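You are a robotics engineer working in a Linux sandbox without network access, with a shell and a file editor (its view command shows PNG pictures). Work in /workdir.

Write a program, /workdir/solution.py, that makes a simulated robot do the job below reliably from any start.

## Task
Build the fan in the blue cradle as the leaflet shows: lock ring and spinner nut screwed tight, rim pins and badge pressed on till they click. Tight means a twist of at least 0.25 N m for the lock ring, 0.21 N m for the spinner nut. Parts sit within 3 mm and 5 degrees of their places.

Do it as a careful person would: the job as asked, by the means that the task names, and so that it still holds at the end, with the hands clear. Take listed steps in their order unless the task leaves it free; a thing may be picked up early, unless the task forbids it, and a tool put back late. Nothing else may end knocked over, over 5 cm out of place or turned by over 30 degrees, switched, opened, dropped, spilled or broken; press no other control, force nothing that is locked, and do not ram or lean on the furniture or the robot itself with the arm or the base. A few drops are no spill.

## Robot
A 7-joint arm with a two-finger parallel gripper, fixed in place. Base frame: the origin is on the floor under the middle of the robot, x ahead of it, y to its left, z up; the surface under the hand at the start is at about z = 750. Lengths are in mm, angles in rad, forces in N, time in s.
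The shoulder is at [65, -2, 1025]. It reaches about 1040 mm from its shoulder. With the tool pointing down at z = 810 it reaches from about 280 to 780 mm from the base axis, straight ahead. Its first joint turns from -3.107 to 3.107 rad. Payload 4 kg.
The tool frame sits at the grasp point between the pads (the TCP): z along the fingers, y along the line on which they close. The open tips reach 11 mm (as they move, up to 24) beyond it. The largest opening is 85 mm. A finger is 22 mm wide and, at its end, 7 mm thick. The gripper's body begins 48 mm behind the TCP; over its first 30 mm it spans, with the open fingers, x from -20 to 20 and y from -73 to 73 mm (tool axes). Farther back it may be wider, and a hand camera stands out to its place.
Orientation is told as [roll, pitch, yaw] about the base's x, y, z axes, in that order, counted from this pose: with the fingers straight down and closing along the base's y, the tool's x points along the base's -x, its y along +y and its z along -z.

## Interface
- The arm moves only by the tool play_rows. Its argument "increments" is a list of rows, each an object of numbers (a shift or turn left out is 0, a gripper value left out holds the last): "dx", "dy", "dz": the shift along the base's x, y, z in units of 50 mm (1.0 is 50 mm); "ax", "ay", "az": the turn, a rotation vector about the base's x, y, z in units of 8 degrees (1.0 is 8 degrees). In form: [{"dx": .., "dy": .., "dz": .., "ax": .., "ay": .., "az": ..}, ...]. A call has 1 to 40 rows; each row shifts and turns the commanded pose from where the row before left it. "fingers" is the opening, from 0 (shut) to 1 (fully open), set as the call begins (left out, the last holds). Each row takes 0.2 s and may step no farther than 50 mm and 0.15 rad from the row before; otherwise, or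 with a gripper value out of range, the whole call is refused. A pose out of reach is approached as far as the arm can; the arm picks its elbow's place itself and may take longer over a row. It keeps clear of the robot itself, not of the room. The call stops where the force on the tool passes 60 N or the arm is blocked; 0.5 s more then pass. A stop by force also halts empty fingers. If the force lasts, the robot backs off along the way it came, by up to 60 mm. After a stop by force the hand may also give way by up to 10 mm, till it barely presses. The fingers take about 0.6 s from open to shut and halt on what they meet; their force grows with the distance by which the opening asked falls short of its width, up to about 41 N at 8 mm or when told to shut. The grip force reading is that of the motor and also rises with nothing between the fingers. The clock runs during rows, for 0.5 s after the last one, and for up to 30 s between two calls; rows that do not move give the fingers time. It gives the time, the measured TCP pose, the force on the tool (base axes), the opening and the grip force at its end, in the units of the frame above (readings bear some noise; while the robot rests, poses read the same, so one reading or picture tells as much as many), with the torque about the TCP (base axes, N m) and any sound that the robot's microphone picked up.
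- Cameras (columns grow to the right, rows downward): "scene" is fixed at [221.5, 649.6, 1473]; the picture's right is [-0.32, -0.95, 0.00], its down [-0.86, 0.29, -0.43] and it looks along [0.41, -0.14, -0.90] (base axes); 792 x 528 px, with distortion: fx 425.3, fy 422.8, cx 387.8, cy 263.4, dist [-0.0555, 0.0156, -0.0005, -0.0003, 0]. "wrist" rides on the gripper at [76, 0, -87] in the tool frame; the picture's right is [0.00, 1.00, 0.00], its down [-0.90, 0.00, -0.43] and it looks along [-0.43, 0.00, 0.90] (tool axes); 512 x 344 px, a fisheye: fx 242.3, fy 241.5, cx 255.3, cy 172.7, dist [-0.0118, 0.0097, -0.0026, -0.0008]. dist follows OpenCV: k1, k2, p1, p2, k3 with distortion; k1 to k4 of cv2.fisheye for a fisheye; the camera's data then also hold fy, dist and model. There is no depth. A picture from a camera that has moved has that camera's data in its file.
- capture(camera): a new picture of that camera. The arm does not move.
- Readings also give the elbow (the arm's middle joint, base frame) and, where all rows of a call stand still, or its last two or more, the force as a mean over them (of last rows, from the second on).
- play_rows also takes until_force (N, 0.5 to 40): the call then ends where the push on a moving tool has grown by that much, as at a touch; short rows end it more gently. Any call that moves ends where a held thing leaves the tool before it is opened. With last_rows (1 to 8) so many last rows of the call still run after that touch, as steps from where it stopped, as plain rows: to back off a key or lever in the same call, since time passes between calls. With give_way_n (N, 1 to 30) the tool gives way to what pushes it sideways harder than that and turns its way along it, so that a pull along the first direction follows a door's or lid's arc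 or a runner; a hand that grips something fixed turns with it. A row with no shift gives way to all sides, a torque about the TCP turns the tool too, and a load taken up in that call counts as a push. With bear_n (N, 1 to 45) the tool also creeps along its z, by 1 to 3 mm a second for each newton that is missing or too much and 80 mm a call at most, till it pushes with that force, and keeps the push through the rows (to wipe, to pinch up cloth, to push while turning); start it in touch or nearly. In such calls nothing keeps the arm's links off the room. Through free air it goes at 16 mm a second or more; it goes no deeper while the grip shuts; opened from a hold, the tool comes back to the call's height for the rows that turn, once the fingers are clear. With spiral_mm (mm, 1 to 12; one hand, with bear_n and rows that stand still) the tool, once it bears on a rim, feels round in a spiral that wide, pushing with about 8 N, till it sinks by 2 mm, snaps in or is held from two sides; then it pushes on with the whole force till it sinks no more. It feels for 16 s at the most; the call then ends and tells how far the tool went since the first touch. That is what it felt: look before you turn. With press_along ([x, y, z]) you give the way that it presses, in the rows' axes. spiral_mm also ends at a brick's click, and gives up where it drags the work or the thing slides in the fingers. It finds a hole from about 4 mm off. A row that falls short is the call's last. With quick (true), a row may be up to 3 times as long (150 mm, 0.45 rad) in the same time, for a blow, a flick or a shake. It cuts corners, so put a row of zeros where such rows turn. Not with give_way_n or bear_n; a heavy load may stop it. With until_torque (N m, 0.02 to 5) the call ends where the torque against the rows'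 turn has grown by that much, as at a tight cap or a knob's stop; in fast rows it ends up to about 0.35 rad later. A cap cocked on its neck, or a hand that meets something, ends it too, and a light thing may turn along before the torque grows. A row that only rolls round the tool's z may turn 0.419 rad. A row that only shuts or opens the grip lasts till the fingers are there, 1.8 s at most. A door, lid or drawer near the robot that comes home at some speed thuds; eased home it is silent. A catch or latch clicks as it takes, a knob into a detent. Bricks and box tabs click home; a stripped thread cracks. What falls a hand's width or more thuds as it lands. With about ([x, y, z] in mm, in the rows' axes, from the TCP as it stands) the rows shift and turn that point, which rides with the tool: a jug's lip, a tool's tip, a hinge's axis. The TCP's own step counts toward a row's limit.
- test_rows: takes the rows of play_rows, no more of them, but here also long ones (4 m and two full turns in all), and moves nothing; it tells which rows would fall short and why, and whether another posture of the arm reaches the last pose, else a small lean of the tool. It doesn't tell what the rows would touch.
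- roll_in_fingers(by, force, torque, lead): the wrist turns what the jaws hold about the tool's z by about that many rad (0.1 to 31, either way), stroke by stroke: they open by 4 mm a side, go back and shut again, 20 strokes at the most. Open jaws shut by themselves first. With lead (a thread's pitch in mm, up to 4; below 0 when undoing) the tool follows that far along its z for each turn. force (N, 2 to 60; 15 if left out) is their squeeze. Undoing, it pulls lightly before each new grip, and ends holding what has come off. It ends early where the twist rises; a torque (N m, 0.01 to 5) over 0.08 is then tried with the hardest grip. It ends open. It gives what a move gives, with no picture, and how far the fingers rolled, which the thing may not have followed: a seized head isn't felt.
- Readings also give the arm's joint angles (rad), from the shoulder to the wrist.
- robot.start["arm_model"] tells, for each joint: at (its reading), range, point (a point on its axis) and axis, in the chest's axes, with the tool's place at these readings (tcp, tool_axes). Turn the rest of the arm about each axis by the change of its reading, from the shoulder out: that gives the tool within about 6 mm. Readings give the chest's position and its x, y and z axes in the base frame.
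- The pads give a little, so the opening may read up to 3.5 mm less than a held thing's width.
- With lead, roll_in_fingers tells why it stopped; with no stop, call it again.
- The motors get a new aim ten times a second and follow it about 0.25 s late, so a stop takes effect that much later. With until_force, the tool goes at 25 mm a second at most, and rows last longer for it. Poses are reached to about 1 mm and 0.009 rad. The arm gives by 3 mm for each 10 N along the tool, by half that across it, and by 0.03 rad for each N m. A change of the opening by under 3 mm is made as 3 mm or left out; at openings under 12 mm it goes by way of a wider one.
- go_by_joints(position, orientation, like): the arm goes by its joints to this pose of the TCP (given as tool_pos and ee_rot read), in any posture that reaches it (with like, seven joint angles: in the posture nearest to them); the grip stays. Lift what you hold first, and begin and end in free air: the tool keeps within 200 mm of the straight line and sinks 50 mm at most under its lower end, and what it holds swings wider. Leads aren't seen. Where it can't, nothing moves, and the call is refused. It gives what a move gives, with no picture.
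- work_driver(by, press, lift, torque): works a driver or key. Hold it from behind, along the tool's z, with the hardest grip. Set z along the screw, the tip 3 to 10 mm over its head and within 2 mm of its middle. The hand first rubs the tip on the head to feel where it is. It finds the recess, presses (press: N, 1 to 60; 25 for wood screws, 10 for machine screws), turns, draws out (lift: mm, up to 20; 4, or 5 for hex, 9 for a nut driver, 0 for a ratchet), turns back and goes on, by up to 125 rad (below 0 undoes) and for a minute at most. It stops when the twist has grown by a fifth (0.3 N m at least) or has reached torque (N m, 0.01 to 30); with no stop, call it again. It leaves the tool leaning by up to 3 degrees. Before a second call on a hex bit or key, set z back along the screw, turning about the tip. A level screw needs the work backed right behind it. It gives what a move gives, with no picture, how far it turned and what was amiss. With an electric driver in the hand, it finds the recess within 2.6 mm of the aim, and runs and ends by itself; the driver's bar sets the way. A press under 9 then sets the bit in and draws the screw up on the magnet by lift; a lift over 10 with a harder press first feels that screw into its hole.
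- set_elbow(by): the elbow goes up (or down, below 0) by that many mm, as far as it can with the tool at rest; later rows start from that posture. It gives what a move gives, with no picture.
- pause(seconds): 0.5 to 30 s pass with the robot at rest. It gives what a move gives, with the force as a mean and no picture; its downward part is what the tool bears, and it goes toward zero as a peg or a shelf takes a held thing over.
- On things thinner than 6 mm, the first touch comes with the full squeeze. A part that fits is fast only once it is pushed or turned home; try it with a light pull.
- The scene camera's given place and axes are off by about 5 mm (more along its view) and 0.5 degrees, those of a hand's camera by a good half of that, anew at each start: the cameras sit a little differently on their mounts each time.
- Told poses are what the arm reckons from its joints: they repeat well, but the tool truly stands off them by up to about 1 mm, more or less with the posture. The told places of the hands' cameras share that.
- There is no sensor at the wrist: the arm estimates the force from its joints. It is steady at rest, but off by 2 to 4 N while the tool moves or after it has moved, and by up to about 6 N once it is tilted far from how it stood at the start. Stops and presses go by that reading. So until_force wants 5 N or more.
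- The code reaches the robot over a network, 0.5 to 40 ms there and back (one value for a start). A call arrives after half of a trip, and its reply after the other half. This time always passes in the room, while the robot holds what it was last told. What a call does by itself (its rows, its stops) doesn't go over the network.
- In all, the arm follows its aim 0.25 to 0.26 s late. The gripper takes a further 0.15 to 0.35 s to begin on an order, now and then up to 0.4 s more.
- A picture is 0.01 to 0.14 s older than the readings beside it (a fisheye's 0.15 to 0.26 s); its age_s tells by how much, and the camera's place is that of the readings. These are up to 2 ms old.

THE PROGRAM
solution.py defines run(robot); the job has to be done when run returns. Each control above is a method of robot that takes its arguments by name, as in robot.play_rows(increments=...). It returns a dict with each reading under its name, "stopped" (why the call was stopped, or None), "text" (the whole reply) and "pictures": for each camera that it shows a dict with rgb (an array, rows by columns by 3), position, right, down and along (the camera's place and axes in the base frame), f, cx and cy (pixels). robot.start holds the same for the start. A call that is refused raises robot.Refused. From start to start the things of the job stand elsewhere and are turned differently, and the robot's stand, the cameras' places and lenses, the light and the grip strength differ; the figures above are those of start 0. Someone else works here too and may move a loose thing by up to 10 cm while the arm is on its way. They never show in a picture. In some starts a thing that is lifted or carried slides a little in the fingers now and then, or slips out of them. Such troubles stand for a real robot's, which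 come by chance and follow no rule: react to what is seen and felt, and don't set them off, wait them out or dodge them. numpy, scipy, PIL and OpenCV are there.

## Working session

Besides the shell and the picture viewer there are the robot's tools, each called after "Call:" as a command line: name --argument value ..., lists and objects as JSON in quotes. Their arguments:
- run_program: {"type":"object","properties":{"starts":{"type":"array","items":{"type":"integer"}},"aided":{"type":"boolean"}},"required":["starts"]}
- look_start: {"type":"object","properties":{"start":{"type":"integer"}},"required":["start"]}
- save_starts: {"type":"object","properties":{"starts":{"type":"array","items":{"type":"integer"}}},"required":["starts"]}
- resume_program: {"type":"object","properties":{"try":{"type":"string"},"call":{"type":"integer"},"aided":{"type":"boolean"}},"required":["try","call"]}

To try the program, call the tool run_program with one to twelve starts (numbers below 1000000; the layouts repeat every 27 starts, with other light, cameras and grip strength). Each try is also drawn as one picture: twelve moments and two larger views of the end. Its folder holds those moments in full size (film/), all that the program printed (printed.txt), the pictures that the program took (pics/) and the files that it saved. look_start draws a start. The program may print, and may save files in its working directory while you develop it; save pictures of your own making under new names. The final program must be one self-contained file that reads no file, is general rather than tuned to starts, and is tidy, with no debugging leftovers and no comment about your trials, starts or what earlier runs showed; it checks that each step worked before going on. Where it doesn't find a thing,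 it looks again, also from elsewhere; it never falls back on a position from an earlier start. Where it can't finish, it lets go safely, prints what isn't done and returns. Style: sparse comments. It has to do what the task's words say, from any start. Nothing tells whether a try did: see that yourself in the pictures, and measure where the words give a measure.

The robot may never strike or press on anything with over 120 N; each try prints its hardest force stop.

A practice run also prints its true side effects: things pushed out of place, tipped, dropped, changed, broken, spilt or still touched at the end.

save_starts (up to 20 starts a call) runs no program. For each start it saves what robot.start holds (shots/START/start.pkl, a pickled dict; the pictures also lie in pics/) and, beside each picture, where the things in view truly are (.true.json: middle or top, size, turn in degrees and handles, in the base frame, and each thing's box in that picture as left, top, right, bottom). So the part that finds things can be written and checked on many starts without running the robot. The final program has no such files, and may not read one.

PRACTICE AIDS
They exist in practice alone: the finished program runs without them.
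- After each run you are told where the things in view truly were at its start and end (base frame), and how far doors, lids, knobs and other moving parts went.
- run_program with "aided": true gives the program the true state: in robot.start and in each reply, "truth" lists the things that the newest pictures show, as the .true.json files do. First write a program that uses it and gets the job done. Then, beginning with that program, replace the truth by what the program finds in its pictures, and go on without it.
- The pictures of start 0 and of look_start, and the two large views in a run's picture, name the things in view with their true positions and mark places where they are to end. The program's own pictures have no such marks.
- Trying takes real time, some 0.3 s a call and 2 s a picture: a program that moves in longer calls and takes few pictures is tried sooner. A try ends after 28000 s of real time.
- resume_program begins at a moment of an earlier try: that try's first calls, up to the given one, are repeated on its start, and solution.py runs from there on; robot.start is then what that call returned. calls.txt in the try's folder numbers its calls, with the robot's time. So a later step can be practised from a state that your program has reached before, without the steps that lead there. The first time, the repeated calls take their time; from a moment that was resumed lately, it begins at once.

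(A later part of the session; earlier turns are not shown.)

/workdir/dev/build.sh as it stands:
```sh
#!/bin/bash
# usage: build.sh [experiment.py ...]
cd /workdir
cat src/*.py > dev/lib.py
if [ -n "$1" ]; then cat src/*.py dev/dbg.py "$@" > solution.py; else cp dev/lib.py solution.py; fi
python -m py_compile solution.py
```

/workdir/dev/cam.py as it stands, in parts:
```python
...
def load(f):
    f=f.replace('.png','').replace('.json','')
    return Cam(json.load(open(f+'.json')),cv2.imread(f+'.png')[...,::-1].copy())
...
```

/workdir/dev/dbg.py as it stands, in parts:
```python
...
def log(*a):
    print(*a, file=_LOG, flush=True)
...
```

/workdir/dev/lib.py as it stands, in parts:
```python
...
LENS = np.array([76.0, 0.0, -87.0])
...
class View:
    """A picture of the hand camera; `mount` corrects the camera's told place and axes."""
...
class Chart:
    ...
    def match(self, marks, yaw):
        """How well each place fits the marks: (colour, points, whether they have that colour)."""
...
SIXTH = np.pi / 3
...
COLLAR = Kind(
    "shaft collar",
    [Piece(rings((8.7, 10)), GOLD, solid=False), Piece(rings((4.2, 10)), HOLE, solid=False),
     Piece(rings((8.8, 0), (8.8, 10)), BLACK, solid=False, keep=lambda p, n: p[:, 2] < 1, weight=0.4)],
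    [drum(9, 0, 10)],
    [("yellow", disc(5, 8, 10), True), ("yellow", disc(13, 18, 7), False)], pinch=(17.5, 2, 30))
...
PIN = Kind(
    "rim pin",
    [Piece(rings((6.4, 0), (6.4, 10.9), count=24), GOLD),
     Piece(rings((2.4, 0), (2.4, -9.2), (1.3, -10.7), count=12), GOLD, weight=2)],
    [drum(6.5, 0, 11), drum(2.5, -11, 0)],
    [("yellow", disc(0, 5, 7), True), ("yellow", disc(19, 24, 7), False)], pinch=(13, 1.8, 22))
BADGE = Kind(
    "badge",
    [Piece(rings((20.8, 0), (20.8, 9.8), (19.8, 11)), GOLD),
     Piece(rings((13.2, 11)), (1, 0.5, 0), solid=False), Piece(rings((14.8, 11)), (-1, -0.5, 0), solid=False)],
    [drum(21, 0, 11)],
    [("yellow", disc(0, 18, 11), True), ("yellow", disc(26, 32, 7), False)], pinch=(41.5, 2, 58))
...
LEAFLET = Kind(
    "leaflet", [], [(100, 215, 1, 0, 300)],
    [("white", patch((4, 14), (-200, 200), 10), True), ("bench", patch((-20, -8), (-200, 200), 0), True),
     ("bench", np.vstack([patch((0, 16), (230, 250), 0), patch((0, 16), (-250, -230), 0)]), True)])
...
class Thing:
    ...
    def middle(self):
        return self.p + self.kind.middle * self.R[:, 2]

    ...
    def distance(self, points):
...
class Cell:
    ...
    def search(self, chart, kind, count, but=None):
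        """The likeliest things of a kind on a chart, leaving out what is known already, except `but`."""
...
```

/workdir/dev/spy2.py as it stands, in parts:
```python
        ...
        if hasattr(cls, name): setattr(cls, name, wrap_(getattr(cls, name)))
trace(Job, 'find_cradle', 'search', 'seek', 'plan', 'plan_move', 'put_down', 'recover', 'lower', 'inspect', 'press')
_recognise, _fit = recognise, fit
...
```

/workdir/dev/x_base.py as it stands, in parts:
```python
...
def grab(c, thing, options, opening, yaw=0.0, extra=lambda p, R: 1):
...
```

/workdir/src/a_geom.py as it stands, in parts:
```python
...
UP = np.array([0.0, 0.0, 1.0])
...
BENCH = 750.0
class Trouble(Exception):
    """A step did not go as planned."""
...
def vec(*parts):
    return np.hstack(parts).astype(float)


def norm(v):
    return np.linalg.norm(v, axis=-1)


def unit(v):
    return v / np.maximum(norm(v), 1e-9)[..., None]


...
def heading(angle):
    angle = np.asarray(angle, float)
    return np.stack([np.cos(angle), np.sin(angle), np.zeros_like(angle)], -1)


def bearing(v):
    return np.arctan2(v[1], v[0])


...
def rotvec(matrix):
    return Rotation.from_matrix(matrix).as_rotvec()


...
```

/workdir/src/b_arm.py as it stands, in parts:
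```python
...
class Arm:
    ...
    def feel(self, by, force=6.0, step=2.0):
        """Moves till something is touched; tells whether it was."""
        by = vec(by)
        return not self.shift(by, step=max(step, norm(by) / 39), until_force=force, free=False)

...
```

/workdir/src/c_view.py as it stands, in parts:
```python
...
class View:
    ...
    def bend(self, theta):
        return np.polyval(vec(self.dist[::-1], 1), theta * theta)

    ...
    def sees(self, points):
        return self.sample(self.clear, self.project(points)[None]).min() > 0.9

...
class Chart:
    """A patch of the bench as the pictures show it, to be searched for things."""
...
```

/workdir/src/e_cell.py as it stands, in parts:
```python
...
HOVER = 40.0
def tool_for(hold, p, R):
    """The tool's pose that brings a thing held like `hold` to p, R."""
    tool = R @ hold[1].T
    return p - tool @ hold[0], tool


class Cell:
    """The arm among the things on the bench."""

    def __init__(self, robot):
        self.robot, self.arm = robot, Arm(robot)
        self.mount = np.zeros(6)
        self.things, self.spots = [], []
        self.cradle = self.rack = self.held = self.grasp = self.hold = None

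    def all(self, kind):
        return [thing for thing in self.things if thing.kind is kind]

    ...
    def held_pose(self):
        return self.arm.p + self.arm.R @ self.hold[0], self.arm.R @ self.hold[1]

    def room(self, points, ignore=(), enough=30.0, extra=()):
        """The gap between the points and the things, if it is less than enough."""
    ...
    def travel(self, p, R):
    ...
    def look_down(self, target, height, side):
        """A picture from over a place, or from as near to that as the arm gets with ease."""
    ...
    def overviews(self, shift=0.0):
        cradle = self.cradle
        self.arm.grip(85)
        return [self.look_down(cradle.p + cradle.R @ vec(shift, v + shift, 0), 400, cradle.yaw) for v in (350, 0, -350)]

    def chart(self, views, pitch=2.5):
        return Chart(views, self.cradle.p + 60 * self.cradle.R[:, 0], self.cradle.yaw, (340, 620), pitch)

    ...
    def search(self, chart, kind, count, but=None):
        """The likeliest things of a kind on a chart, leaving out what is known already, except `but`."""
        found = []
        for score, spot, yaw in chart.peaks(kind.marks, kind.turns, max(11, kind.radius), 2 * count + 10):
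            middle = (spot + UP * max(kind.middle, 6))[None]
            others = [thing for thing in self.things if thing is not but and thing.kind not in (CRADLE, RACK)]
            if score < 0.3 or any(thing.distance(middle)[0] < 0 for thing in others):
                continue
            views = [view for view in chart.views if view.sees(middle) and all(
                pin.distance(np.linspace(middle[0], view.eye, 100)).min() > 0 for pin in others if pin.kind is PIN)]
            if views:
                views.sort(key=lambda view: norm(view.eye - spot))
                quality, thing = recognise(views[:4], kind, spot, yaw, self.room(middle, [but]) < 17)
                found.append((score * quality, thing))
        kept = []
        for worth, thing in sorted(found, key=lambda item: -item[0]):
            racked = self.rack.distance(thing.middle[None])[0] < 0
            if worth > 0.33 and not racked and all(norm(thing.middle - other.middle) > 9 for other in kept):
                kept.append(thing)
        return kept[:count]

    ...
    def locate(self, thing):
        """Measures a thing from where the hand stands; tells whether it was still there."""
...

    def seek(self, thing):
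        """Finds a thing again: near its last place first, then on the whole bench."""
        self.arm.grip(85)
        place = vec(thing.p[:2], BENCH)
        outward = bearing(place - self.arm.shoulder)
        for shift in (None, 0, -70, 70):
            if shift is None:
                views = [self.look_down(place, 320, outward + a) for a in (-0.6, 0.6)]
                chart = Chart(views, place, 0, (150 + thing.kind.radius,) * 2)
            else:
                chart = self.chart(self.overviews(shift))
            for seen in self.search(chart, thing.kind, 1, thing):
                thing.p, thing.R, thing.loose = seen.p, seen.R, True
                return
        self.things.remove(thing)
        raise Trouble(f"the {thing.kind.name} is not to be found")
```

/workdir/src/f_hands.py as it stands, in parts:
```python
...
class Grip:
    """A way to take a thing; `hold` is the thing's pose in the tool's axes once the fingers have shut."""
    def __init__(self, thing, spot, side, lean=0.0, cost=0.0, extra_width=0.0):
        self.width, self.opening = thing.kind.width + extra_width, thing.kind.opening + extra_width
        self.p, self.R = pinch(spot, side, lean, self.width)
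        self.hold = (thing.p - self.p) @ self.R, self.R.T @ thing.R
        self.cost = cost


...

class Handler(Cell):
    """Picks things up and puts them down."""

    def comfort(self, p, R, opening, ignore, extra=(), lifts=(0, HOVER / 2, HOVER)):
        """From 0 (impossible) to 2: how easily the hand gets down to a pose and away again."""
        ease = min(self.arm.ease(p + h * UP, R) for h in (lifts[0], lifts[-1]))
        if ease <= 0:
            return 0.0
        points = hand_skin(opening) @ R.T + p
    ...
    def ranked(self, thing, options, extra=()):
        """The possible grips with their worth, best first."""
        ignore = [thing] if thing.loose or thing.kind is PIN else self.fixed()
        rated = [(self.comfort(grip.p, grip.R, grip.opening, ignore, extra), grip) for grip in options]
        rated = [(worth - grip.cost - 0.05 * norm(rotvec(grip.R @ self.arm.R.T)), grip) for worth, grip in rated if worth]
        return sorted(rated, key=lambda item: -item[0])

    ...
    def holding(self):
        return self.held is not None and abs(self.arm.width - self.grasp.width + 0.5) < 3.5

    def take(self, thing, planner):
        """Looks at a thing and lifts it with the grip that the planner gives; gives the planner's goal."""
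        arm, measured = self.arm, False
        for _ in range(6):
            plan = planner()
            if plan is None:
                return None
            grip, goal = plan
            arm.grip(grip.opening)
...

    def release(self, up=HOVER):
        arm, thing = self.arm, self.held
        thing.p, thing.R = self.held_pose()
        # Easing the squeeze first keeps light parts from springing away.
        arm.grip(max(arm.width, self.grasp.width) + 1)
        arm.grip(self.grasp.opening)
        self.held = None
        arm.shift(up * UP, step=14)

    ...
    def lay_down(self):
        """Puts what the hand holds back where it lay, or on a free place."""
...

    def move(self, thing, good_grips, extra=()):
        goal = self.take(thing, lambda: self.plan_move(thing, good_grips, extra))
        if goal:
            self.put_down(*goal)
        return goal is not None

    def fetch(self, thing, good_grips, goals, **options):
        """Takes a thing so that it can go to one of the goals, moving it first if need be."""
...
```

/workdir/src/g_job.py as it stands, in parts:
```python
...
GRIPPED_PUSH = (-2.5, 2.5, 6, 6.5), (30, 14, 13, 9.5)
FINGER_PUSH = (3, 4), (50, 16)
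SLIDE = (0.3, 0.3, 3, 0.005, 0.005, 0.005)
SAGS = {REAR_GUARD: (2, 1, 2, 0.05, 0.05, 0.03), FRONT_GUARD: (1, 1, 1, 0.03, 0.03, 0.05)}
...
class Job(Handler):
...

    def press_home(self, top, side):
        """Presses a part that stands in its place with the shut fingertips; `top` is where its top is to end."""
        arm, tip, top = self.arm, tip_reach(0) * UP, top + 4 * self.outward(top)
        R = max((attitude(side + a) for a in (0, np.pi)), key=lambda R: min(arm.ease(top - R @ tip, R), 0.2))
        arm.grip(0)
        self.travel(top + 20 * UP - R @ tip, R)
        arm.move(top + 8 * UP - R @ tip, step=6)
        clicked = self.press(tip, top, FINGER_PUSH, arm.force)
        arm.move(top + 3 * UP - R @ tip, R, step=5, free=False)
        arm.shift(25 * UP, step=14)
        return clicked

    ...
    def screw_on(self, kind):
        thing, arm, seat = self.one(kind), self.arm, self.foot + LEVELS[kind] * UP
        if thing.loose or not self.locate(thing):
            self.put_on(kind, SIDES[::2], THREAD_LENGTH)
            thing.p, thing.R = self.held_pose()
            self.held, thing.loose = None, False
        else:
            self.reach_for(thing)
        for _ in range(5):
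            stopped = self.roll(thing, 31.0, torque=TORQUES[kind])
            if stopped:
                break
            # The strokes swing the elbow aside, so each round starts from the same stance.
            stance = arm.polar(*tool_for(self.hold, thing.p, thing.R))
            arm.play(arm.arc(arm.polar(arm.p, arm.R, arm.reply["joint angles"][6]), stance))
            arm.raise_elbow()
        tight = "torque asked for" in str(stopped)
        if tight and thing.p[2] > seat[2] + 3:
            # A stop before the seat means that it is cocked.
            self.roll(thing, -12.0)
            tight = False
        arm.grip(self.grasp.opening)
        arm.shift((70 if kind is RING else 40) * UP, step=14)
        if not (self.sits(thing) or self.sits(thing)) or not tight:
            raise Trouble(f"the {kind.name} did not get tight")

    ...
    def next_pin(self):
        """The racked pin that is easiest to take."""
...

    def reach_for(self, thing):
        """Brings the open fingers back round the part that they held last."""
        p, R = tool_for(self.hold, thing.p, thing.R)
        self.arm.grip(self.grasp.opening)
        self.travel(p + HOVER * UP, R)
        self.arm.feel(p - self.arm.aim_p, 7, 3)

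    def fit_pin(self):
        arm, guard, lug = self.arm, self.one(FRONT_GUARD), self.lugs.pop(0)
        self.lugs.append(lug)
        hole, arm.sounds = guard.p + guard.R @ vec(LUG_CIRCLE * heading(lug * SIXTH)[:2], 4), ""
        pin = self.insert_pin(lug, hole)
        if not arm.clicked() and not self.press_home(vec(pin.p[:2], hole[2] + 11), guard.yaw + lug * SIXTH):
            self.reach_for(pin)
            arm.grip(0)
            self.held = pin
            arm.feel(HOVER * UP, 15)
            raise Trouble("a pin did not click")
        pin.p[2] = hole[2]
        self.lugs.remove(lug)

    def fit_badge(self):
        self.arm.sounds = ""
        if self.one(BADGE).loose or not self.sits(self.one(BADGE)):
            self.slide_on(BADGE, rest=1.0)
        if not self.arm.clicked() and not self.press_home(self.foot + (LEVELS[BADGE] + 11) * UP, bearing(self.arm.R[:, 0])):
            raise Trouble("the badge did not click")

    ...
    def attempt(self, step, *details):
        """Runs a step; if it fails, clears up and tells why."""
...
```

```bash
cd /workdir && sed -n '/^class Chart/,$p' src/c_view.py; sed -n '/^class View/,/^def /p' src/c_view.py
```

```text
class Chart:
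    """A patch of the bench as the pictures show it, to be searched for things."""

    def __init__(self, views, centre, yaw, half, pitch=2.0):
        self.views, self.yaw, self.pitch = views, yaw, pitch
        xs, ys = (np.arange(-h, h + 1, pitch) for h in half)
        self.grid = vec(centre[:2], BENCH) + np.stack(np.meshgrid(xs, ys, [0], indexing="ij"), -1)[:, :, 0] @ spin(yaw).T
        self.layers = {}

    def layer(self, colour, z):
        if (colour, z) not in self.layers:
            total, seen = 0, 1e-3
            for view in self.views:
                pixels = view.project(self.grid + UP * z)
                weight = view.sample(view.clear, pixels) * (400 / norm(self.grid - view.eye)) ** 2
                total, seen = total + weight * view.sample(view.colour(colour), pixels), seen + weight
            self.layers[colour, z] = np.float32(total / seen)
        return self.layers[colour, z]

    def match(self, marks, yaw):
        """How well each place fits the marks: (colour, points, whether they have that colour)."""
        score = 1.0
        for colour, points, wanted in marks:
            cells = np.round((points @ spin(yaw - self.yaw).T)[:, :2] / self.pitch).astype(int)
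            size = np.abs(cells).max()
            kernel = np.zeros((2 * size + 1,) * 2, np.float32)
            np.add.at(kernel, tuple((cells + size).T), 1 / len(cells))
            share = cv2.filter2D(self.layer(colour, points[0, 2]), -1, kernel, borderType=cv2.BORDER_CONSTANT)
            score = score * (share if wanted else 1 - share)
        return score

    def peaks(self, marks, yaws, apart, count):
        """The best matches, as (score, place, yaw)."""
        best, which = 0, 0
        for yaw in yaws:
            score = self.match(marks, yaw)
            best, which = np.maximum(best, score), np.where(score > best, yaw, which)
        found = []
        while len(found) < count and best.max() > 0.04:
            cell = np.unravel_index(best.argmax(), best.shape)
            found.append((float(best[cell]), self.grid[cell], which[cell]))
            best[norm(self.grid - self.grid[cell]) < apart] = 0
        return found
class View:
    """A picture of the hand camera; `mount` corrects the camera's told place and axes."""

    def __init__(self, picture, mount, p, R, width):
        self.rgb = self.balanced(picture["rgb"].astype(np.float32))
        u, _, v = np.linalg.svd(np.array([picture[k] for k in ("right", "down", "along")], float))
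        self.told = vec(picture["position"]), u @ v
        self.focal = vec(picture["f"], picture["fy"])
        self.centre = vec(picture["cx"], picture["cy"])
        self.dist = vec(picture["dist"])
        self.p, self.R, self.width = p, R, width
        self.remount(mount)
        self.clear = self.unhidden()
        self.colours = None

    @staticmethod
    def balanced(rgb):
        """Scales the channels so that the green bench always looks the same."""
        r, g, b = np.moveaxis(cv2.blur(rgb, (5, 5)), -1, 0)
        bench = (g > 1.6 * r) & (g > 40) & (b > 0.65 * g) & (b < 1.17 * g)
        if bench.sum() < 2000:
            return rgb
        bench &= g >= np.percentile(g[bench], 30)
        return rgb * np.float32([57, 135, 125] / np.median(rgb[bench], axis=0))

    def remount(self, mount):
        eye, axes = self.told
        self.eye, self.axes = eye + mount[:3] @ axes, turn(mount[3:]) @ axes

    def unhidden(self):
        rows, columns = self.rgb.shape[:2]
        mask = np.zeros((rows, columns), np.uint8)
        cv2.circle(mask, tuple(int(c) for c in self.centre), int(self.focal[0] * 1.03), 1, -1)
        for piece in hand_pieces(self.width):
            outline = self.outline(piece @ self.R.T + self.p, 3.0)[0]
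            cv2.fillPoly(mask, [np.round(self.project(outline) * 8).astype(np.int32)], 0, shift=3)
        return cv2.erode(mask, np.ones((3, 3)), borderValue=0).astype(np.float32)

    def bend(self, theta):
        return np.polyval(vec(self.dist[::-1], 1), theta * theta)

    def project(self, points):
        q = (points - self.eye) @ self.axes.T
        r = np.hypot(q[..., 0], q[..., 1]) + 1e-9
        theta = np.minimum(np.arctan2(r, q[..., 2]), 1.45)
        return q[..., :2] * (theta * self.bend(theta) / r)[..., None] * self.focal + self.centre

    @staticmethod
    def sample(image, pixels):
        flat = pixels.astype(np.float32).reshape(-1, pixels.shape[-2], 2)
        values = cv2.remap(image, flat[..., 0], flat[..., 1], cv2.INTER_LINEAR)
        return values.reshape(pixels.shape[:-1] + image.shape[2:])

    def sees(self, points):
        return self.sample(self.clear, self.project(points)[None]).min() > 0.9

    def outline(self, points, spacing):
        """The silhouette of a convex piece: points along it and the planes that touch it there."""
        rays = points - self.eye
        ahead = unit(rays.mean(0))
        side = unit(np.cross(ahead, self.axes[1] + 1e-3))
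        flat = rays @ np.array([side, np.cross(ahead, side)]).T / np.maximum(rays @ ahead, 1)[:, None]
        corners = points[cv2.convexHull(np.float32(flat * 1000), returnPoints=False)[:, 0]]
        edges = np.roll(corners, -1, 0) - corners
        planes = unit(np.cross(edges, corners - self.eye))
        planes *= -np.sign((planes @ ahead).sum())
        seen = norm(np.cross(edges, unit(corners - self.eye)))
        ends = np.cumsum(seen)
        count = max(8, int(ends[-1] / spacing))
        marks = (np.arange(count) + 0.5) * ends[-1] / count
        i = np.searchsorted(ends, marks)
        return corners[i] + edges[i] * (1 - (ends[i] - marks) / seen[i])[:, None], planes[i], planes

    def overlap(self, pieces, p, R, colour):
        """How well the pieces' silhouette covers the patch of that colour round p, from 0 to 1."""
        shape, near = np.zeros((2, *self.clear.shape), np.uint8)
        for piece in pieces:
            outline = self.project(self.outline(piece.points @ R.T + p, 0.5)[0])
            cv2.fillPoly(shape, [np.round(outline * 8).astype(np.int32)], 1, shift=3)
        radius = 17 * self.focal[0] / norm(p - self.eye)
        cv2.circle(near, tuple(int(c) for c in self.project(p)), int(radius), 1, -1)
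        patch, shape = self.colour(colour) * near * self.clear, shape * self.clear
        return np.minimum(patch, shape).sum() / (np.maximum(patch, shape).sum() + 1e-6)

    def colour(self, name):
        """How much each pixel looks like the named colour, from 0 to 1."""
        if self.colours is None:
            r, g, b = np.moveaxis(cv2.GaussianBlur(self.rgb, (0, 0), 0.6), -1, 0)
            green, blue, warm = (g - r) / (g + r + 8), (b - g) / (b + g + 8), (r - b) / (r + b + 8)
            plain = ramp(green, 0.26, 0.14) * ramp(warm, 0.3, 0.18) * ramp(blue, 0.14, 0.08)
            self.colours = dict(
                bench=ramp(green, 0.16, 0.3) * ramp(blue, 0.11, 0.05) * ramp(warm, 0, -0.15) * ramp(g, 25, 45),
                blue=ramp(blue, 0.07, 0.13) * ramp(b, 35, 55) * ramp(warm, -0.12, -0.22),
                yellow=ramp(warm, 0.12, 0.35) * ramp(green, -0.25, -0.2) * ramp(r, 35, 60),
                orange=ramp(warm, 0.15, 0.35) * ramp(green, -0.15, -0.2),
                white=plain * ramp(r, 105, 140),
                dark=np.maximum(plain * ramp(r, 140, 110), ramp(g, 55, 35) * ramp(blue, 0.3, 0.2)))
        return self.colours[name]


# ---------------------------------------------------------------- fitting shapes to pictures

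class Piece:
    """A convex piece whose outline is brighter inside than outside in the colour mix `mix`."""

    def __init__(self, points, mix, solid=True, keep=None, weight=1.0):
        self.points, self.solid, self.keep, self.weight = points, solid, keep, weight
        self.mix = None if mix is None else np.float32(unit(vec(mix)))


def edge_matches(view, pieces, p, R, reach):
```

```bash
cd /workdir && python - <<'EOF'
import glob,re
import numpy as np
for f in sorted(glob.glob('runs/04[3-9]*/log.txt')+glob.glob('runs/05[0-6]*/log.txt')):
    L=open(f).read().split('\n')
    for i,l in enumerate(L):
        m=re.match(r'search\(([a-z ]+) 1 [a-z ]+@\[([^\]]*)\]\S* -> \((.*?@\[([^\]]*)\]\S*)?',l)
        if m and m[4]:
            a,b=np.array(m[2].split(),float),np.array(m[4].split(),float)
            prev=[k for k in L[max(0,i-25):i] if re.search('TROUBLE|put_down',k)]
            t=[re.search(r' t([\d.]+) ',k)[1] for k in L[max(0,i-8):i] if re.search(r'#\d+ .* t([\d.]+) ',k)]
            if not prev and np.linalg.norm((a-b)[:2])>8: print(f[5:16],m[1],a,b,'t',t[-1:])
EOF
cat src/a_geom.py | sed -n 1,68p
```

```text
052_start41 shaft collar [-129.9 -144.6    0. ] [-174.8 -117.1    0. ] t ['789.1']
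052_start46 rim pin [-98.5  57.8 119.2] [-132.2   81.    11. ] t ['1169.6']
052_start47 front guard [ -90.1 -309.3    0. ] [ -43.9 -376.     0. ] t ['1125.2']
054_start46 rim pin [-132.2   81.    11. ] [-75.1 -33.7   6.5] t ['1343.7']
056_start50 rim pin [-118.8   73.7    6.5] [-121.5   10.1    6.5] t ['232.8']
056_start50 rim pin [-98.6 -55.9 119.1] [13.9 37.9  6.5] t ['1524.0']
056_start51 rim pin [-102.6    5.7    6.5] [-136.8  -92.     6.5] t ['100.7']
056_start52 rim pin [  49.9 -141.1    6.5] [ -36.5 -137.3    6.5] t ['135.0']
056_start66 rim pin [ -6.2 -99.8   6.5] [ -36.7 -170.1    6.5] t ['131.6']
"""Builds the desk fan in the blue cradle, step by step as the leaflet shows."""
import contextlib
import functools

import cv2
import numpy as np
from scipy import ndimage
from scipy.spatial.transform import Rotation

UP = np.array([0.0, 0.0, 1.0])
DOWN_POSE = np.diag([-1.0, 1.0, -1.0])
LENS = np.array([76.0, 0.0, -87.0])
DEG = np.pi / 180
BENCH = 750.0


class Trouble(Exception):
    """A step did not go as planned."""


# ---------------------------------------------------------------- geometry

def vec(*parts):
    return np.hstack(parts).astype(float)


def norm(v):
    return np.linalg.norm(v, axis=-1)


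def unit(v):
    return v / np.maximum(norm(v), 1e-9)[..., None]


def wrap(angle, period=2 * np.pi):
    return (angle + period / 2) % period - period / 2


def heading(angle):
    angle = np.asarray(angle, float)
    return np.stack([np.cos(angle), np.sin(angle), np.zeros_like(angle)], -1)


def bearing(v):
    return np.arctan2(v[1], v[0])


def turn(rotvec):
    return cv2.Rodrigues(np.asarray(rotvec, float))[0]


def rotvec(matrix):
    return Rotation.from_matrix(matrix).as_rotvec()


def spin(angle):
    c, s = np.cos(angle), np.sin(angle)
    return np.array([[c, -s, 0], [s, c, 0], [0, 0, 1.0]])


def attitude(side, lean=0.0):
    """Fingers down with the camera toward `side`; a lean points the fingers that way too."""
    return spin(side + np.pi) @ turn([0, lean, 0]) @ DOWN_POSE


def tip_reach(width):
    """How far the fingertips reach beyond the TCP at this opening."""
    return np.sqrt(57.5 ** 2 - (37 - (85 - width) / 2) ** 2) - 33.4
```

```bash
cd /workdir && python - <<'EOF'
def edit(p):
    global s,path
    if 'path' in globals(): open(path,'w').write(s)
    path=p
    if p: s=open(p).read()
def sub(old,new):
    global s
    assert s.count(old)==1,(s.count(old),old)
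    s=s.replace(old,new)
def between(a,b,new):
    global s
    i=s.index(a); j=s.index(b,i) if b else len(s)
    s=s[:i]+new+s[j:]

edit('src/c_view.py')
sub('''    def colour(self, name):''','''    def specks(self, colour):
        """The patches of a colour, each as its line of sight and its solid angle."""
        _, _, stats, centres = cv2.connectedComponentsWithStats(np.uint8(self.colour(colour) * self.clear > 0.5))
        flat = (centres[1:] - self.centre) / self.focal
        theta = (norm(flat) / self.bend(norm(flat)))[:, None]
        rays = np.hstack([unit(flat) * np.sin(theta), np.cos(theta)]) @ self.axes
        return zip(rays, stats[1:, cv2.CC_STAT_AREA] / self.focal.prod())

    def colour(self, name):''')

edit('src/e_cell.py')
sub('''            views = [view for view in chart.views if view.sees(middle) and all(
                pin.distance(np.linspace(middle[0], view.eye, 100)).min() > 0 for pin in others if pin.kind is PIN)]
''','''            screens = [thing for thing in others if thing.kind is PIN or not thing.loose and thing.kind.radius < 100]
            views = [view for view in chart.views if view.sees(middle) and not any_between(screens, middle[0], view.eye)]
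''')
sub('''            racked = self.rack.distance(thing.middle[None])[0] < 0
            if worth > 0.33 and not racked and all(''','''            buried = any(base.distance(thing.middle[None])[0] < 0 for base in (self.rack, self.cradle))
            if worth > 0.33 and not buried and all(''')
sub('''class Cell:''','''def any_between(things, a, b):
    return any(thing.distance(np.linspace(a, b, int(norm(b - a)) // 4)).min() < 0 for thing in things)


class Cell:''')
sub('''    def chart(self, views''','''    def close_ups(self, place):
        """Two pictures of a place, far enough apart to show depth."""
        outward = bearing(place - self.arm.shoulder)
        self.arm.grip(85)
        return [self.look_down(place + 50 * heading(outward - s * np.pi / 2), 310, outward + 0.6 * s) for s in (-1, 1)]

    def chart(self, views''')
between('    def seek(self',None,'''    def perches(self, views, pin):
        """Places on top of other things where the pictures show what may be a lost pin."""
        known = [thing for thing in self.things if thing is not pin and thing.kind in (PIN, COLLAR, BADGE, LEAFLET)]
        sights = [[(view.eye, ray, size) for ray, size in view.specks("yellow")
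                   if size > 2e-4 and not any_between(known, view.eye, view.eye + 800 * ray)] for view in views]
        for ones, others in itertools.combinations(sights, 2):
            for (a, u, s), (b, v, t) in itertools.product(ones, others):
                d, e = np.linalg.lstsq(np.stack([u, -v], 1), b - a, rcond=None)[0]
                place, areas = (a + d * u + b + e * v) / 2, vec(s * d * d, t * e * e)
                if (norm(a + d * u - place) < 2.5 and place[2] > BENCH + 9 and 60 < areas.min() <= areas.max() < 300
                        and self.room(place[None], [pin]) < 18):
                    yield place
''')

edit('src/a_geom.py')
sub('import functools\n','import functools\nimport itertools\n')

edit('src/f_hands.py')
sub('''        self.cost = cost
''','''        self.cost, self.widest = cost, self.width + 3
''')
sub('''class Handler(Cell):''','''def blind_grips(pin):
    """Grips on a pin of which only the place is known."""
    found = [Grip(pin, pin.middle - 3 * UP + off * heading(side), side, cost=abs(off) / 10)
             for side in SIDES for off in (0, 6, -6)]
    for grip in found:
        grip.opening, grip.widest = 32, 24
    return found


class Handler(Cell):''')
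sub("abs(self.arm.width - self.grasp.width + 0.5) < 3.5","self.grasp.width - 4 < self.arm.width < self.grasp.widest")
between('    def take(self','    def release(self','''    def grab(self, thing, grip):
        """Goes down from over a grip, shuts the fingers and lifts."""
        arm = self.arm
        arm.move(grip.p + 22 * UP, grip.R)
        if arm.feel(grip.p - arm.aim_p, 7, 3):
            if arm.p[2] > grip.p[2] + 2:
                raise Trouble(f"something is in the way at the {thing.kind.name}")
            arm.move(grip.p, grip.R)
        arm.grip(0)
        self.held, self.grasp = thing, grip
        self.hold = grip.hold[0] + (grip.p - arm.p) @ grip.R * [1, 0, 1], grip.hold[1]
        if self.holding():
            arm.shift(HOVER * UP, step=14)
        if not self.holding():
            raise Trouble(f"the {thing.kind.name} was not gripped")

    def take(self, thing, planner):
        """Looks at a thing and lifts it with the grip that the planner gives; gives the planner's goal."""
        arm, measured = self.arm, False
        for _ in range(6):
            plan = planner()
            if plan is None:
                return None
            grip, goal = plan
            arm.grip(grip.opening)
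            if measured and norm(grip.p + HOVER * UP - arm.p) < 12 and norm(rotvec(grip.R @ arm.R.T)) < 0.3:
                self.grab(thing, grip)
                return goal
            self.travel(grip.p + HOVER * UP, grip.R)
            measured = self.locate(thing)
            if not measured:
                self.seek(thing)
        raise Trouble(f"the {thing.kind.name} could not be measured")

''')
sub('''    def move(self, thing, good_grips''','''    def rescue(self, pin, views):
        """Lays a pin on the bench that has come to rest on something; tells whether there was one to be had."""
        for rough in itertools.islice(self.perches(views, pin), 3):
            for place in self.perches(self.close_ups(rough), pin):
                pin.p, pin.R, pin.loose = place - PIN.middle * UP, np.eye(3), False
                for _, grip in self.ranked(pin, blind_grips(pin)):
                    self.arm.grip(grip.opening)
                    self.travel(grip.p + HOVER * UP, grip.R)
                    self.grab(pin, grip)
                    self.lay_down()
                    return True
        return False

    def seek(self, thing):
        """Finds a thing again: near its last place first, then on the whole bench."""
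        place = vec(thing.p[:2], BENCH)
        for shift in (None, 0, -70, 70):
            if shift is None:
                chart = Chart(self.close_ups(place), place, 0, (150 + thing.kind.radius,) * 2)
            else:
                chart = self.chart(self.overviews(shift))
            for seen in self.search(chart, thing.kind, 1, thing):
                thing.p, thing.R, thing.loose = seen.p, seen.R, True
                return
            if thing.kind is PIN and self.rescue(thing, chart.views):
                return
        self.things.remove(thing)
        raise Trouble(f"the {thing.kind.name} is not to be found")

    def move(self, thing, good_grips''')

edit('src/g_job.py')
sub("FINGER_PUSH = (3, 4), (50, 16)\n","FINGER_PUSHES = {PIN: ((3, 4), (36, 16)), BADGE: ((3, 4), (50, 16))}\n")
sub("def press_home(self, top, side):","def press_home(self, kind, top, side):")
sub("FINGER_PUSH, arm.force)","FINGER_PUSHES[kind], arm.force)")
between('    def reach_for(self','    def fit_pin(self','')
sub('''press_home(vec(pin.p[:2], hole[2] + 11), guard.yaw + lug * SIXTH):
            self.reach_for(pin)
            arm.grip(0)
            self.held = pin
            arm.feel(HOVER * UP, 15)
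''','''press_home(PIN, vec(pin.p[:2], hole[2] + 11), guard.yaw + lug * SIXTH):
            self.seek(pin)
''')
sub("self.press_home(self.foot +","self.press_home(BADGE, self.foot +")
sub('''            self.reach_for(thing)
''','''            p, R = tool_for(self.hold, thing.p, thing.R)
            arm.grip(self.grasp.opening)
            self.travel(p + 70 * UP, R)
            arm.feel(p - arm.aim_p, 7, 3)
''')
edit('dev/spy2.py')
sub("'find_cradle', 'search',","'find_cradle', 'rescue', 'search',")
edit(None)
EOF
cat > dev/x19.py <<'EOF'
FROM = 'fit_front_guard'
def experiment(job):
    global GRIPPED_PUSH
    arm = job.arm
    def drop(where, up):
        pin = job.next_pin(); p0 = pin.p.copy()
        job.fetch(pin, racked_grips, [(pin.p, pin.R)])
        job.travel(*tool_for(job.hold, (p0 if where is None else where(p0)) + up * UP, job.held_pose()[1])); arm.grip(22); arm.grip(0); raise Trouble('dropped')
    print(job.attempt(drop, None, 35))
    print(job.attempt(drop, lambda p: p + 15 * job.rack.R[:, 1], 14))
    print(job.attempt(drop, lambda p: job.foot + 42 * job.rack.R[:, 1] + 146 * UP, 16))
    keep = GRIPPED_PUSH; GRIPPED_PUSH = (-2.5, 2.5, 6, 6.5), (17, 14, 13, 9.5); job.tight_lugs = {2}; job.lugs = [2, 4, 0, 1, 3, 5]
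    FINGER_PUSHES[PIN] = (3, 4), (12, 12)
    print(job.attempt(job.fit_pin))
    GRIPPED_PUSH = keep; FINGER_PUSHES[PIN] = (3, 4), (36, 16)
    for i in range(9):
        if job.lugs: print(job.attempt(job.fit_pin))
EOF
dev/build.sh dev/spy2.py dev/x11.py dev/x17.py dev/x19.py
```

```text
(no output)
```

Call:
resume_program --try "056_start50" --call 561 --aided true

```text
start 50: the program ran to its end; ended at 2237 s after 677 calls; force stops 0; side effects: none; picture: runs/060_start50/film.png
truly, at the start (base frame, mm): fan motor middle [553.0, 288.0, 813.0], turned 114.0 degrees; dished rear guard middle [144.0, 602.0, 772.0], turned -47.0 degrees; shaft collar middle [389.0, 341.0, 755.0], turned -44.0 degrees; small impeller middle [390.0, 771.0, 761.0], turned -32.0 degrees; small front guard middle [672.0, 134.0, 782.0], turned 37.0 degrees; lock ring middle [600.0, 493.0, 757.0], turned -11.0 degrees; spinner nut middle [633.0, 399.0, 761.0], turned 161.0 degrees; centre badge middle [357.0, 572.0, 755.0], turned 126.0 degrees; rim pin middle [475.0, 377.0, 756.0], turned -45.0 degrees; rim pin middle [274.0, 435.0, 756.0], turned 14.0 degrees; rim pin middle [436.0, 532.0, 760.0], turned 49.0 degrees; rim pin middle [431.0, 301.0, 756.0], turned 55.0 degrees; rim pin middle [459.0, 578.0, 756.0], turned 74.0 degrees; rim pin middle [412.0, 256.0, 756.0], turned 141.0 degrees
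truly, at the end (base frame, mm): fan motor middle [410.0, 467.0, 823.0], turned 134.0 degrees; dished rear guard middle [410.0, 467.0, 842.0], turned -108.0 degrees; small impeller middle [404.0, 461.0, 861.0], turned -92.0 degrees; small front guard middle [410.0, 467.0, 892.0], turned 72.0 degrees; lock ring middle [410.0, 467.0, 831.0], turned -15.0 degrees; spinner nut middle [410.0, 467.0, 883.0], turned 112.0 degrees; centre badge middle [562.0, 344.0, 755.0], turned 126.0 degrees; rim pin middle [445.0, 575.0, 864.0], turned 148.0 degrees; rim pin middle [521.0, 491.0, 864.0], turned 89.0 degrees; rim pin middle [333.0, 552.0, 864.0], turned 118.0 degrees; rim pin middle [374.0, 358.0, 864.0], turned -104.0 degrees; rim pin middle [323.0, 582.0, 757.0], turned 173.0 degrees; leaflet middle [732.0, 597.0, 883.0], turned -43.0 degrees
dropped
dropped
dropped
a pin did not click
None
None
None
None
None
no pin is at hand
no pin is at hand
no pin is at hand
no pin is at hand
```

```bash
cd /workdir && d=$(ls -d runs/060*); grep -E "STEP|TROUBLE|^search|^rescue|^put_down|^rack_pin|heard: [^s]|Error" $d/log.txt | sed -E 's/ +/ /g' | cut -c1-130 | head -70
```

```text
>> STEP dropNone35 t 1216.8
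search(rim pin 1 rim pin@[-170.2 84.3 51.2]y45t0) -> () [0.2s]
put_down([-180. 155. 11.]) -> None [0.0s]
rescue(rim pin@[-170.2 84.3 51.2]y45t0 ()) -> True [0.2s]
>> STEP drop14 t 1281.4
put_down([-130. -145. 11.]) -> None [0.0s]
search(rim pin 1 rim pin@[-126.2 -149.6 6.5]y0t90) -> (rim pin@[-129.8 -143.7 11. ]y-78t180) [0.2s]
>> STEP drop16 t 1320.2
 #643 play1 {'fingers': 0.0} t1336.1 p[379.2, 491.7, 948.3] f[-0.74, 1.71, 0.8] m[-0.33, -0.16, -0.06] q[1.0, 0.7, -0.1] w0.0 g36.
search(rim pin 1 rim pin@[ 0.3 42.3 171.6]y45t0) -> (rim pin@[ 24. 147. 11.]y-98t180) [0.1s]
>> STEP fit_pin1 t 1351.7
search(rim pin 1 rim pin@[-96.3 59.7 118.9]y-46t0) -> () [0.2s]
rescue(rim pin@[-96.3 59.7 118.9]y-46t0 ()) -> False [0.0s]
search(rim pin 1 rim pin@[-96.3 59.7 118.9]y-46t0) -> () [0.1s]
rescue(rim pin@[-96.3 59.7 118.9]y-46t0 ()) -> False [0.3s]
search(rim pin 1 rim pin@[-96.3 59.7 118.9]y-46t0) -> () [0.2s]
rescue(rim pin@[-96.3 59.7 118.9]y-46t0 ()) -> False [0.1s]
search(rim pin 1 rim pin@[-96.3 59.7 118.9]y-46t0) -> () [0.1s]
put_down([-105. 155. 11.]) -> None [0.0s]
rescue(rim pin@[-96.3 59.7 118.9]y-46t0 ()) -> True [0.2s]
fit_pin() TROUBLE a pin did not click
>> STEP fit_pin1 t 1553.6
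>> STEP fit_pin2 t 1591.7
>> STEP fit_pin3 t 1635.0
rack_pin(rim pin@[ 24. 147. 11.]y-98t180) TROUBLE no clear way
search(rim pin 1 rim pin@[-106.4 153.4 6.5]y-245t90) -> (rim pin@[-105.5 154.8 11. ]y-206t180) [0.4s]
put_down([-101.9 251.8 11.6]) -> None [0.0s]
search(rim pin 1 rim pin@[-101.7 250.4 6.5]y-1t90) -> (rim pin@[-105.9 250.7 6.5]y-182t90) [0.2s]
put_down([-101.2 251. 6.5]) -> None [0.0s]
rack_pin(rim pin@[-105.1 160.5 6.5]y-225t90) -> None [4.4s]
put_down([-101.9 301.8 11.6]) -> None [0.0s]
search(rim pin 1 rim pin@[-101.9 300.5 6.5]y-1t90) -> (rim pin@[-104.3 301.8 6.5]y-180t90) [0.2s]
put_down([-101.1 301.1 6.5]) -> None [0.0s]
rack_pin(rim pin@[-176.2 150.9 6.5]y-0t90) TROUBLE stopped on the way (stopped in row 28: the held thing left the tool; the comman
search(rim pin 1 rim pin@[-201.1 -74.8 42.5]y-29t3) -> (rim pin@[-208.1 -43.8 6.5]y-15t90) [0.3s]
put_down([ -77.4 -316.3 11.6]) -> None [0.0s]
search(rim pin 1 rim pin@[ -76.4 -315.2 6.5]y-260t90) -> (rim pin@[ -77.7 -316.1 6.5]y-78t90) [0.3s]
put_down([ -76.9 -315.4 6.5]) -> None [0.0s]
rack_pin(rim pin@[-129.8 -143.7 11. ]y-78t180) -> None [3.7s]
put_down([-130. -139.5 6.5]) -> None [0.0s]
rack_pin(rim pin@[-208.1 -43.8 6.5]y-15t90) -> None [0.9s]
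rack_pin(rim pin@[ 24. 147. 11.]y-98t180) TROUBLE no clear way
rack_pin(rim pin@[ 24. 147. 11.]y-98t180) TROUBLE no clear way
>> STEP fit_pin4 t 2136.6
>> STEP fit_pin5 t 2172.1
>> STEP fit_pin6 t 2208.9
rack_pin(rim pin@[ 24. 147. 11.]y-98t180) TROUBLE no clear way
rack_pin(rim pin@[ 24. 147. 11.]y-98t180) TROUBLE no clear way
rack_pin(rim pin@[ 24. 147. 11.]y-98t180) TROUBLE no clear way
fit_pin() TROUBLE no pin is at hand
>> STEP fit_pin6 t 2215.7
rack_pin(rim pin@[ 24. 147. 11.]y-98t180) TROUBLE no clear way
rack_pin(rim pin@[ 24. 147. 11.]y-98t180) TROUBLE no clear way
rack_pin(rim pin@[ 24. 147. 11.]y-98t180) TROUBLE no clear way
fit_pin() TROUBLE no pin is at hand
>> STEP fit_pin6 t 2222.5
rack_pin(rim pin@[ 24. 147. 11.]y-98t180) TROUBLE no clear way
rack_pin(rim pin@[ 24. 147. 11.]y-98t180) TROUBLE no clear way
rack_pin(rim pin@[ 24. 147. 11.]y-98t180) TROUBLE no clear way
fit_pin() TROUBLE no pin is at hand
>> STEP fit_pin6 t 2229.3
rack_pin(rim pin@[ 24. 147. 11.]y-98t180) TROUBLE no clear way
rack_pin(rim pin@[ 24. 147. 11.]y-98t180) TROUBLE no clear way
rack_pin(rim pin@[ 24. 147. 11.]y-98t180) TROUBLE no clear way
fit_pin() TROUBLE no pin is at hand
```

```bash
cd /workdir && d=runs/060_start50; n=$(grep -n "^search(rim pin 1 rim pin@\[ *-96.3" $d/log.txt | head -1 | cut -d: -f1); sed -n "$((n-6)),$((n))p" $d/log.txt | cut -c1-140; ls $d/pics | grep png | tr '\n' ' ' | cut -c1-600; cat $d/pics/$(ls $d/pics | grep json | sed -n 3p) | head -c 700; grep -c capture $d/calls.txt; grep -n capture $d/calls.txt | awk -F'[: ]' '$2>660 && $2<720{print $2}' | tr '\n' ' '
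```

```text
  #723 play3  t1429.1 p[296.3, 439.7, 903.0] f[0.5, -1.4, 2.3] m[0.09, 0.11, -0.09] q[0.9, 0.6, -0.3] w0.0 g37.5 
  #724 play2  t1430.0 p[295.6, 440.0, 926.9] f[0.2, -0.6, -0.4] m[0.07, -0.06, -0.07] q[0.9, 0.6, -0.3] w0.0 g33.6 
  #725 play1 {'fingers': 1.0} t1431.6 p[295.5, 440.0, 926.8] f[0.28, -0.69, -0.01] m[0.09, -0.05, -0.03] q[0.9, 0.6, -0.3] w84.8 g0.1 
  #726 play27  t1437.5 p[228.9, 449.8, 949.2] f[-1.0, 0.1, 0.3] m[0.0, -0.06, -0.05] q[1.7, 0.4, 0.4] w85.2 g0.1 
  #729 play15  t1442.2 p[348.2, 385.4, 949.5] f[-0.8, 0.1, -1.4] m[0.09, 0.06, -0.08] q[0.4, 0.4, -0.4] w85.2 g0.1 
  #730 set_ {'by': 200} t1443.0 p[347.7, 385.3, 949.6] f[-0.8, -0.3, -1.5] m[0.15, 0.04, -0.11] q[0.4, 0.4, -0.4] w84.8 g0.0 out of reach, a
search(rim pin 1 rim pin@[-96.3  59.7 118.9]y-46t0) -> () [0.2s]
1002_wrist.png 1006_wrist.png 1013_wrist.png 1016_wrist.png 1020_wrist.png 1034_wrist.png 1039_wrist.png 1043_wrist.png 1048_wrist.png 1062_wrist.png 1068_wrist.png 1078_wrist.png 1081_wrist.png 1088_wrist.png 1104_wrist.png 1109_wrist.png 1113_wrist.png 1118_wrist.png 1132_wrist.png 1138_wrist.png 1142_wrist.png 1149_wrist.png 1153_wrist.png 1168_wrist.png 1174_wrist.png 1178_wrist.png 1185_wrist.png 1190_wrist.png 1197_wrist.png 1225_wrist.png 1232_wrist.png 1256_wrist.png 1264_wrist.png 1305_wrist.png 616_wrist.png 621_wrist.png 637_wrist.png 641_wrist.png 644_wrist.png 648_wrist.png 666_wr
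{"position": [168.0, 512.8, 875.4], "right": [0.8664, 0.4993, -0.007], "down": [0.3138, -0.5333, 0.7855], "along": [0.3884, -0.6828, -0.6188], "f": 242.3, "cx": 255.3, "cy": 172.7, "fy": 241.5, "dist": [-0.0118, 0.0097, -0.0026, -0.0008], "model": "fisheye", "age_s": 0.176}170
666 
```

```bash
cd /workdir && d=runs/060_start50; grep capture $d/calls.txt | awk '$2>1431 && $2<1450'; python - <<'EOF'
import cv2,numpy as np,re
d='runs/060_start50'
ns=[l.split()[0] for l in open(d+'/calls.txt') if 'capture' in l and 1431<float(l.split()[1])<1446]
ims=[cv2.imread(f'{d}/pics/{n}_wrist.png') for n in ns]
cv2.imwrite('view/a.png',cv2.resize(np.hstack(ims),None,fx=1.5,fy=1.5,interpolation=cv2.INTER_CUBIC))
EOF
```

```text
728 1438.5 s capture
732 1444.0 s capture
735 1449.0 s capture[ WARN:0@0.008] global loadsave.cpp:275 findDecoder imread_('runs/060_start50/pics/728_wrist.png'): can't open/read file: check file path/integrity
[ WARN:0@0.008] global loadsave.cpp:275 findDecoder imread_('runs/060_start50/pics/732_wrist.png'): can't open/read file: check file path/integrity
Traceback (most recent call last):
  File "<stdin>", line 5, in <module>
cv2.error: OpenCV(4.12.0) :-1: error: (-5:Bad argument) in function 'resize'
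> Overload resolution failed:
>  - src data type = object is not supported
>  - Expected Ptr<cv::UMat> for argument 'src'
```

View /workdir/view/a.png

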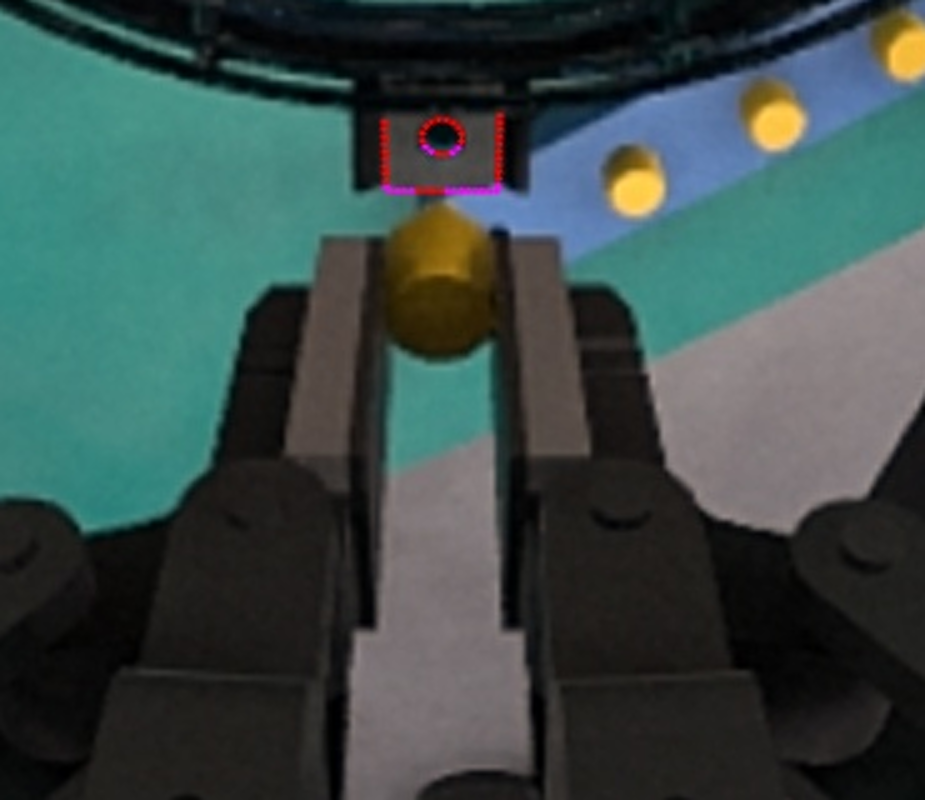

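```bash
cd /workdir && cat > dev/t_perch.py <<'EOF'
import sys,glob,json; sys.path.insert(0,'dev')
from lib import *
d='runs/060_start50'
fs=sorted(glob.glob(d+'/pics/*.png'),key=lambda f:int(f.split('/')[-1].split('_')[0]))
caps=[l.split() for l in open(d+'/calls.txt') if 'capture' in l][-len(fs):]
sel=[f for f,c in zip(fs,caps) if 1431<float(c[1])<1446]; print(sel)
views=[]
for f in sel:
    j=json.load(open(f[:-3]+'json')); j['rgb']=cv2.imread(f)[...,::-1]
    A=np.array([j[k] for k in ('right','down','along')]); T=np.array([[0,1,0],[-.9,0,-.43],[-.43,0,.9]]); R=A.T@T
    v=View(j,np.zeros(6),vec(j['position'])-R@LENS,R,85); views.append(v)
    print([(np.round(v.eye+r*(874-v.eye[2])/r[2]).tolist(),round(s*((874-v.eye[2])/r[2])**2)) for r,s in v.specks('yellow') if s>2e-4])
cv2.imwrite('view/a.png',cv2.resize(np.hstack([cv2.imread(f) for f in sel]),None,fx=1.5,fy=1.5,interpolation=cv2.INTER_CUBIC))
EOF
python dev/t_perch.py
```

```text
['runs/060_start50/pics/787_wrist.png', 'runs/060_start50/pics/791_wrist.png']
[([420.0, 494.0, 874.0], 22), ([394.0, 488.0, 874.0], 28), ([398.0, 430.0, 874.0], 683), ([418.0, 451.0, 874.0], 13), ([374.0, 506.0, 874.0], 30), ([392.0, 474.0, 874.0], 13), ([330.0, 501.0, 874.0], 93), ([371.0, 475.0, 874.0], 11), ([367.0, 465.0, 874.0], 18), ([378.0, 460.0, 874.0], 10), ([342.0, 476.0, 874.0], 48), ([340.0, 458.0, 874.0], 13), ([299.0, 542.0, 874.0], 76), ([301.0, 445.0, 874.0], 177), ([360.0, 347.0, 874.0], 58), ([286.0, 385.0, 874.0], 47), ([271.0, 400.0, 874.0], 44), ([42.0, 682.0, 874.0], 278), ([203.0, 460.0, 874.0], 63)]
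[([560.0, 594.0, 874.0], 56), ([504.0, 570.0, 874.0], 21), ([452.0, 502.0, 874.0], 337), ([336.0, 481.0, 874.0], 152), ([383.0, 492.0, 874.0], 90), ([556.0, 533.0, 874.0], 184), ([331.0, 481.0, 874.0], 17), ([340.0, 481.0, 874.0], 17), ([350.0, 482.0, 874.0], 16), ([360.0, 481.0, 874.0], 21), ([369.0, 481.0, 874.0], 17), ([616.0, 536.0, 874.0], 75), ([378.0, 480.0, 874.0], 21), ([387.0, 456.0, 874.0], 96), ([361.0, 462.0, 874.0], 9), ([295.0, 450.0, 874.0], 11), ([602.0, 493.0, 874.0], 68), ([232.0, 441.0, 874.0], 60), ([400.0, 450.0, 874.0], 48), ([301.0, 442.0, 874.0], 37), ([637.0, 497.0, 874.0], 41), ([621.0, 479.0, 874.0], 199), ([405.0, 422.0, 874.0], 891), ([634.0, 432.0, 874.0], 147), ([417.0, 408.0, 874.0], 14), ([419.0, 398.0, 874.0], 13), ([299.0, 382.0, 874.0], 27), ([404.0, 388.0, 874.0], 28), ([475.0, 371.0, 874.0], 337), ([314.0, 366.0, 874.0], 34), ([389.0, 327.0, 874.0], 62)]
```

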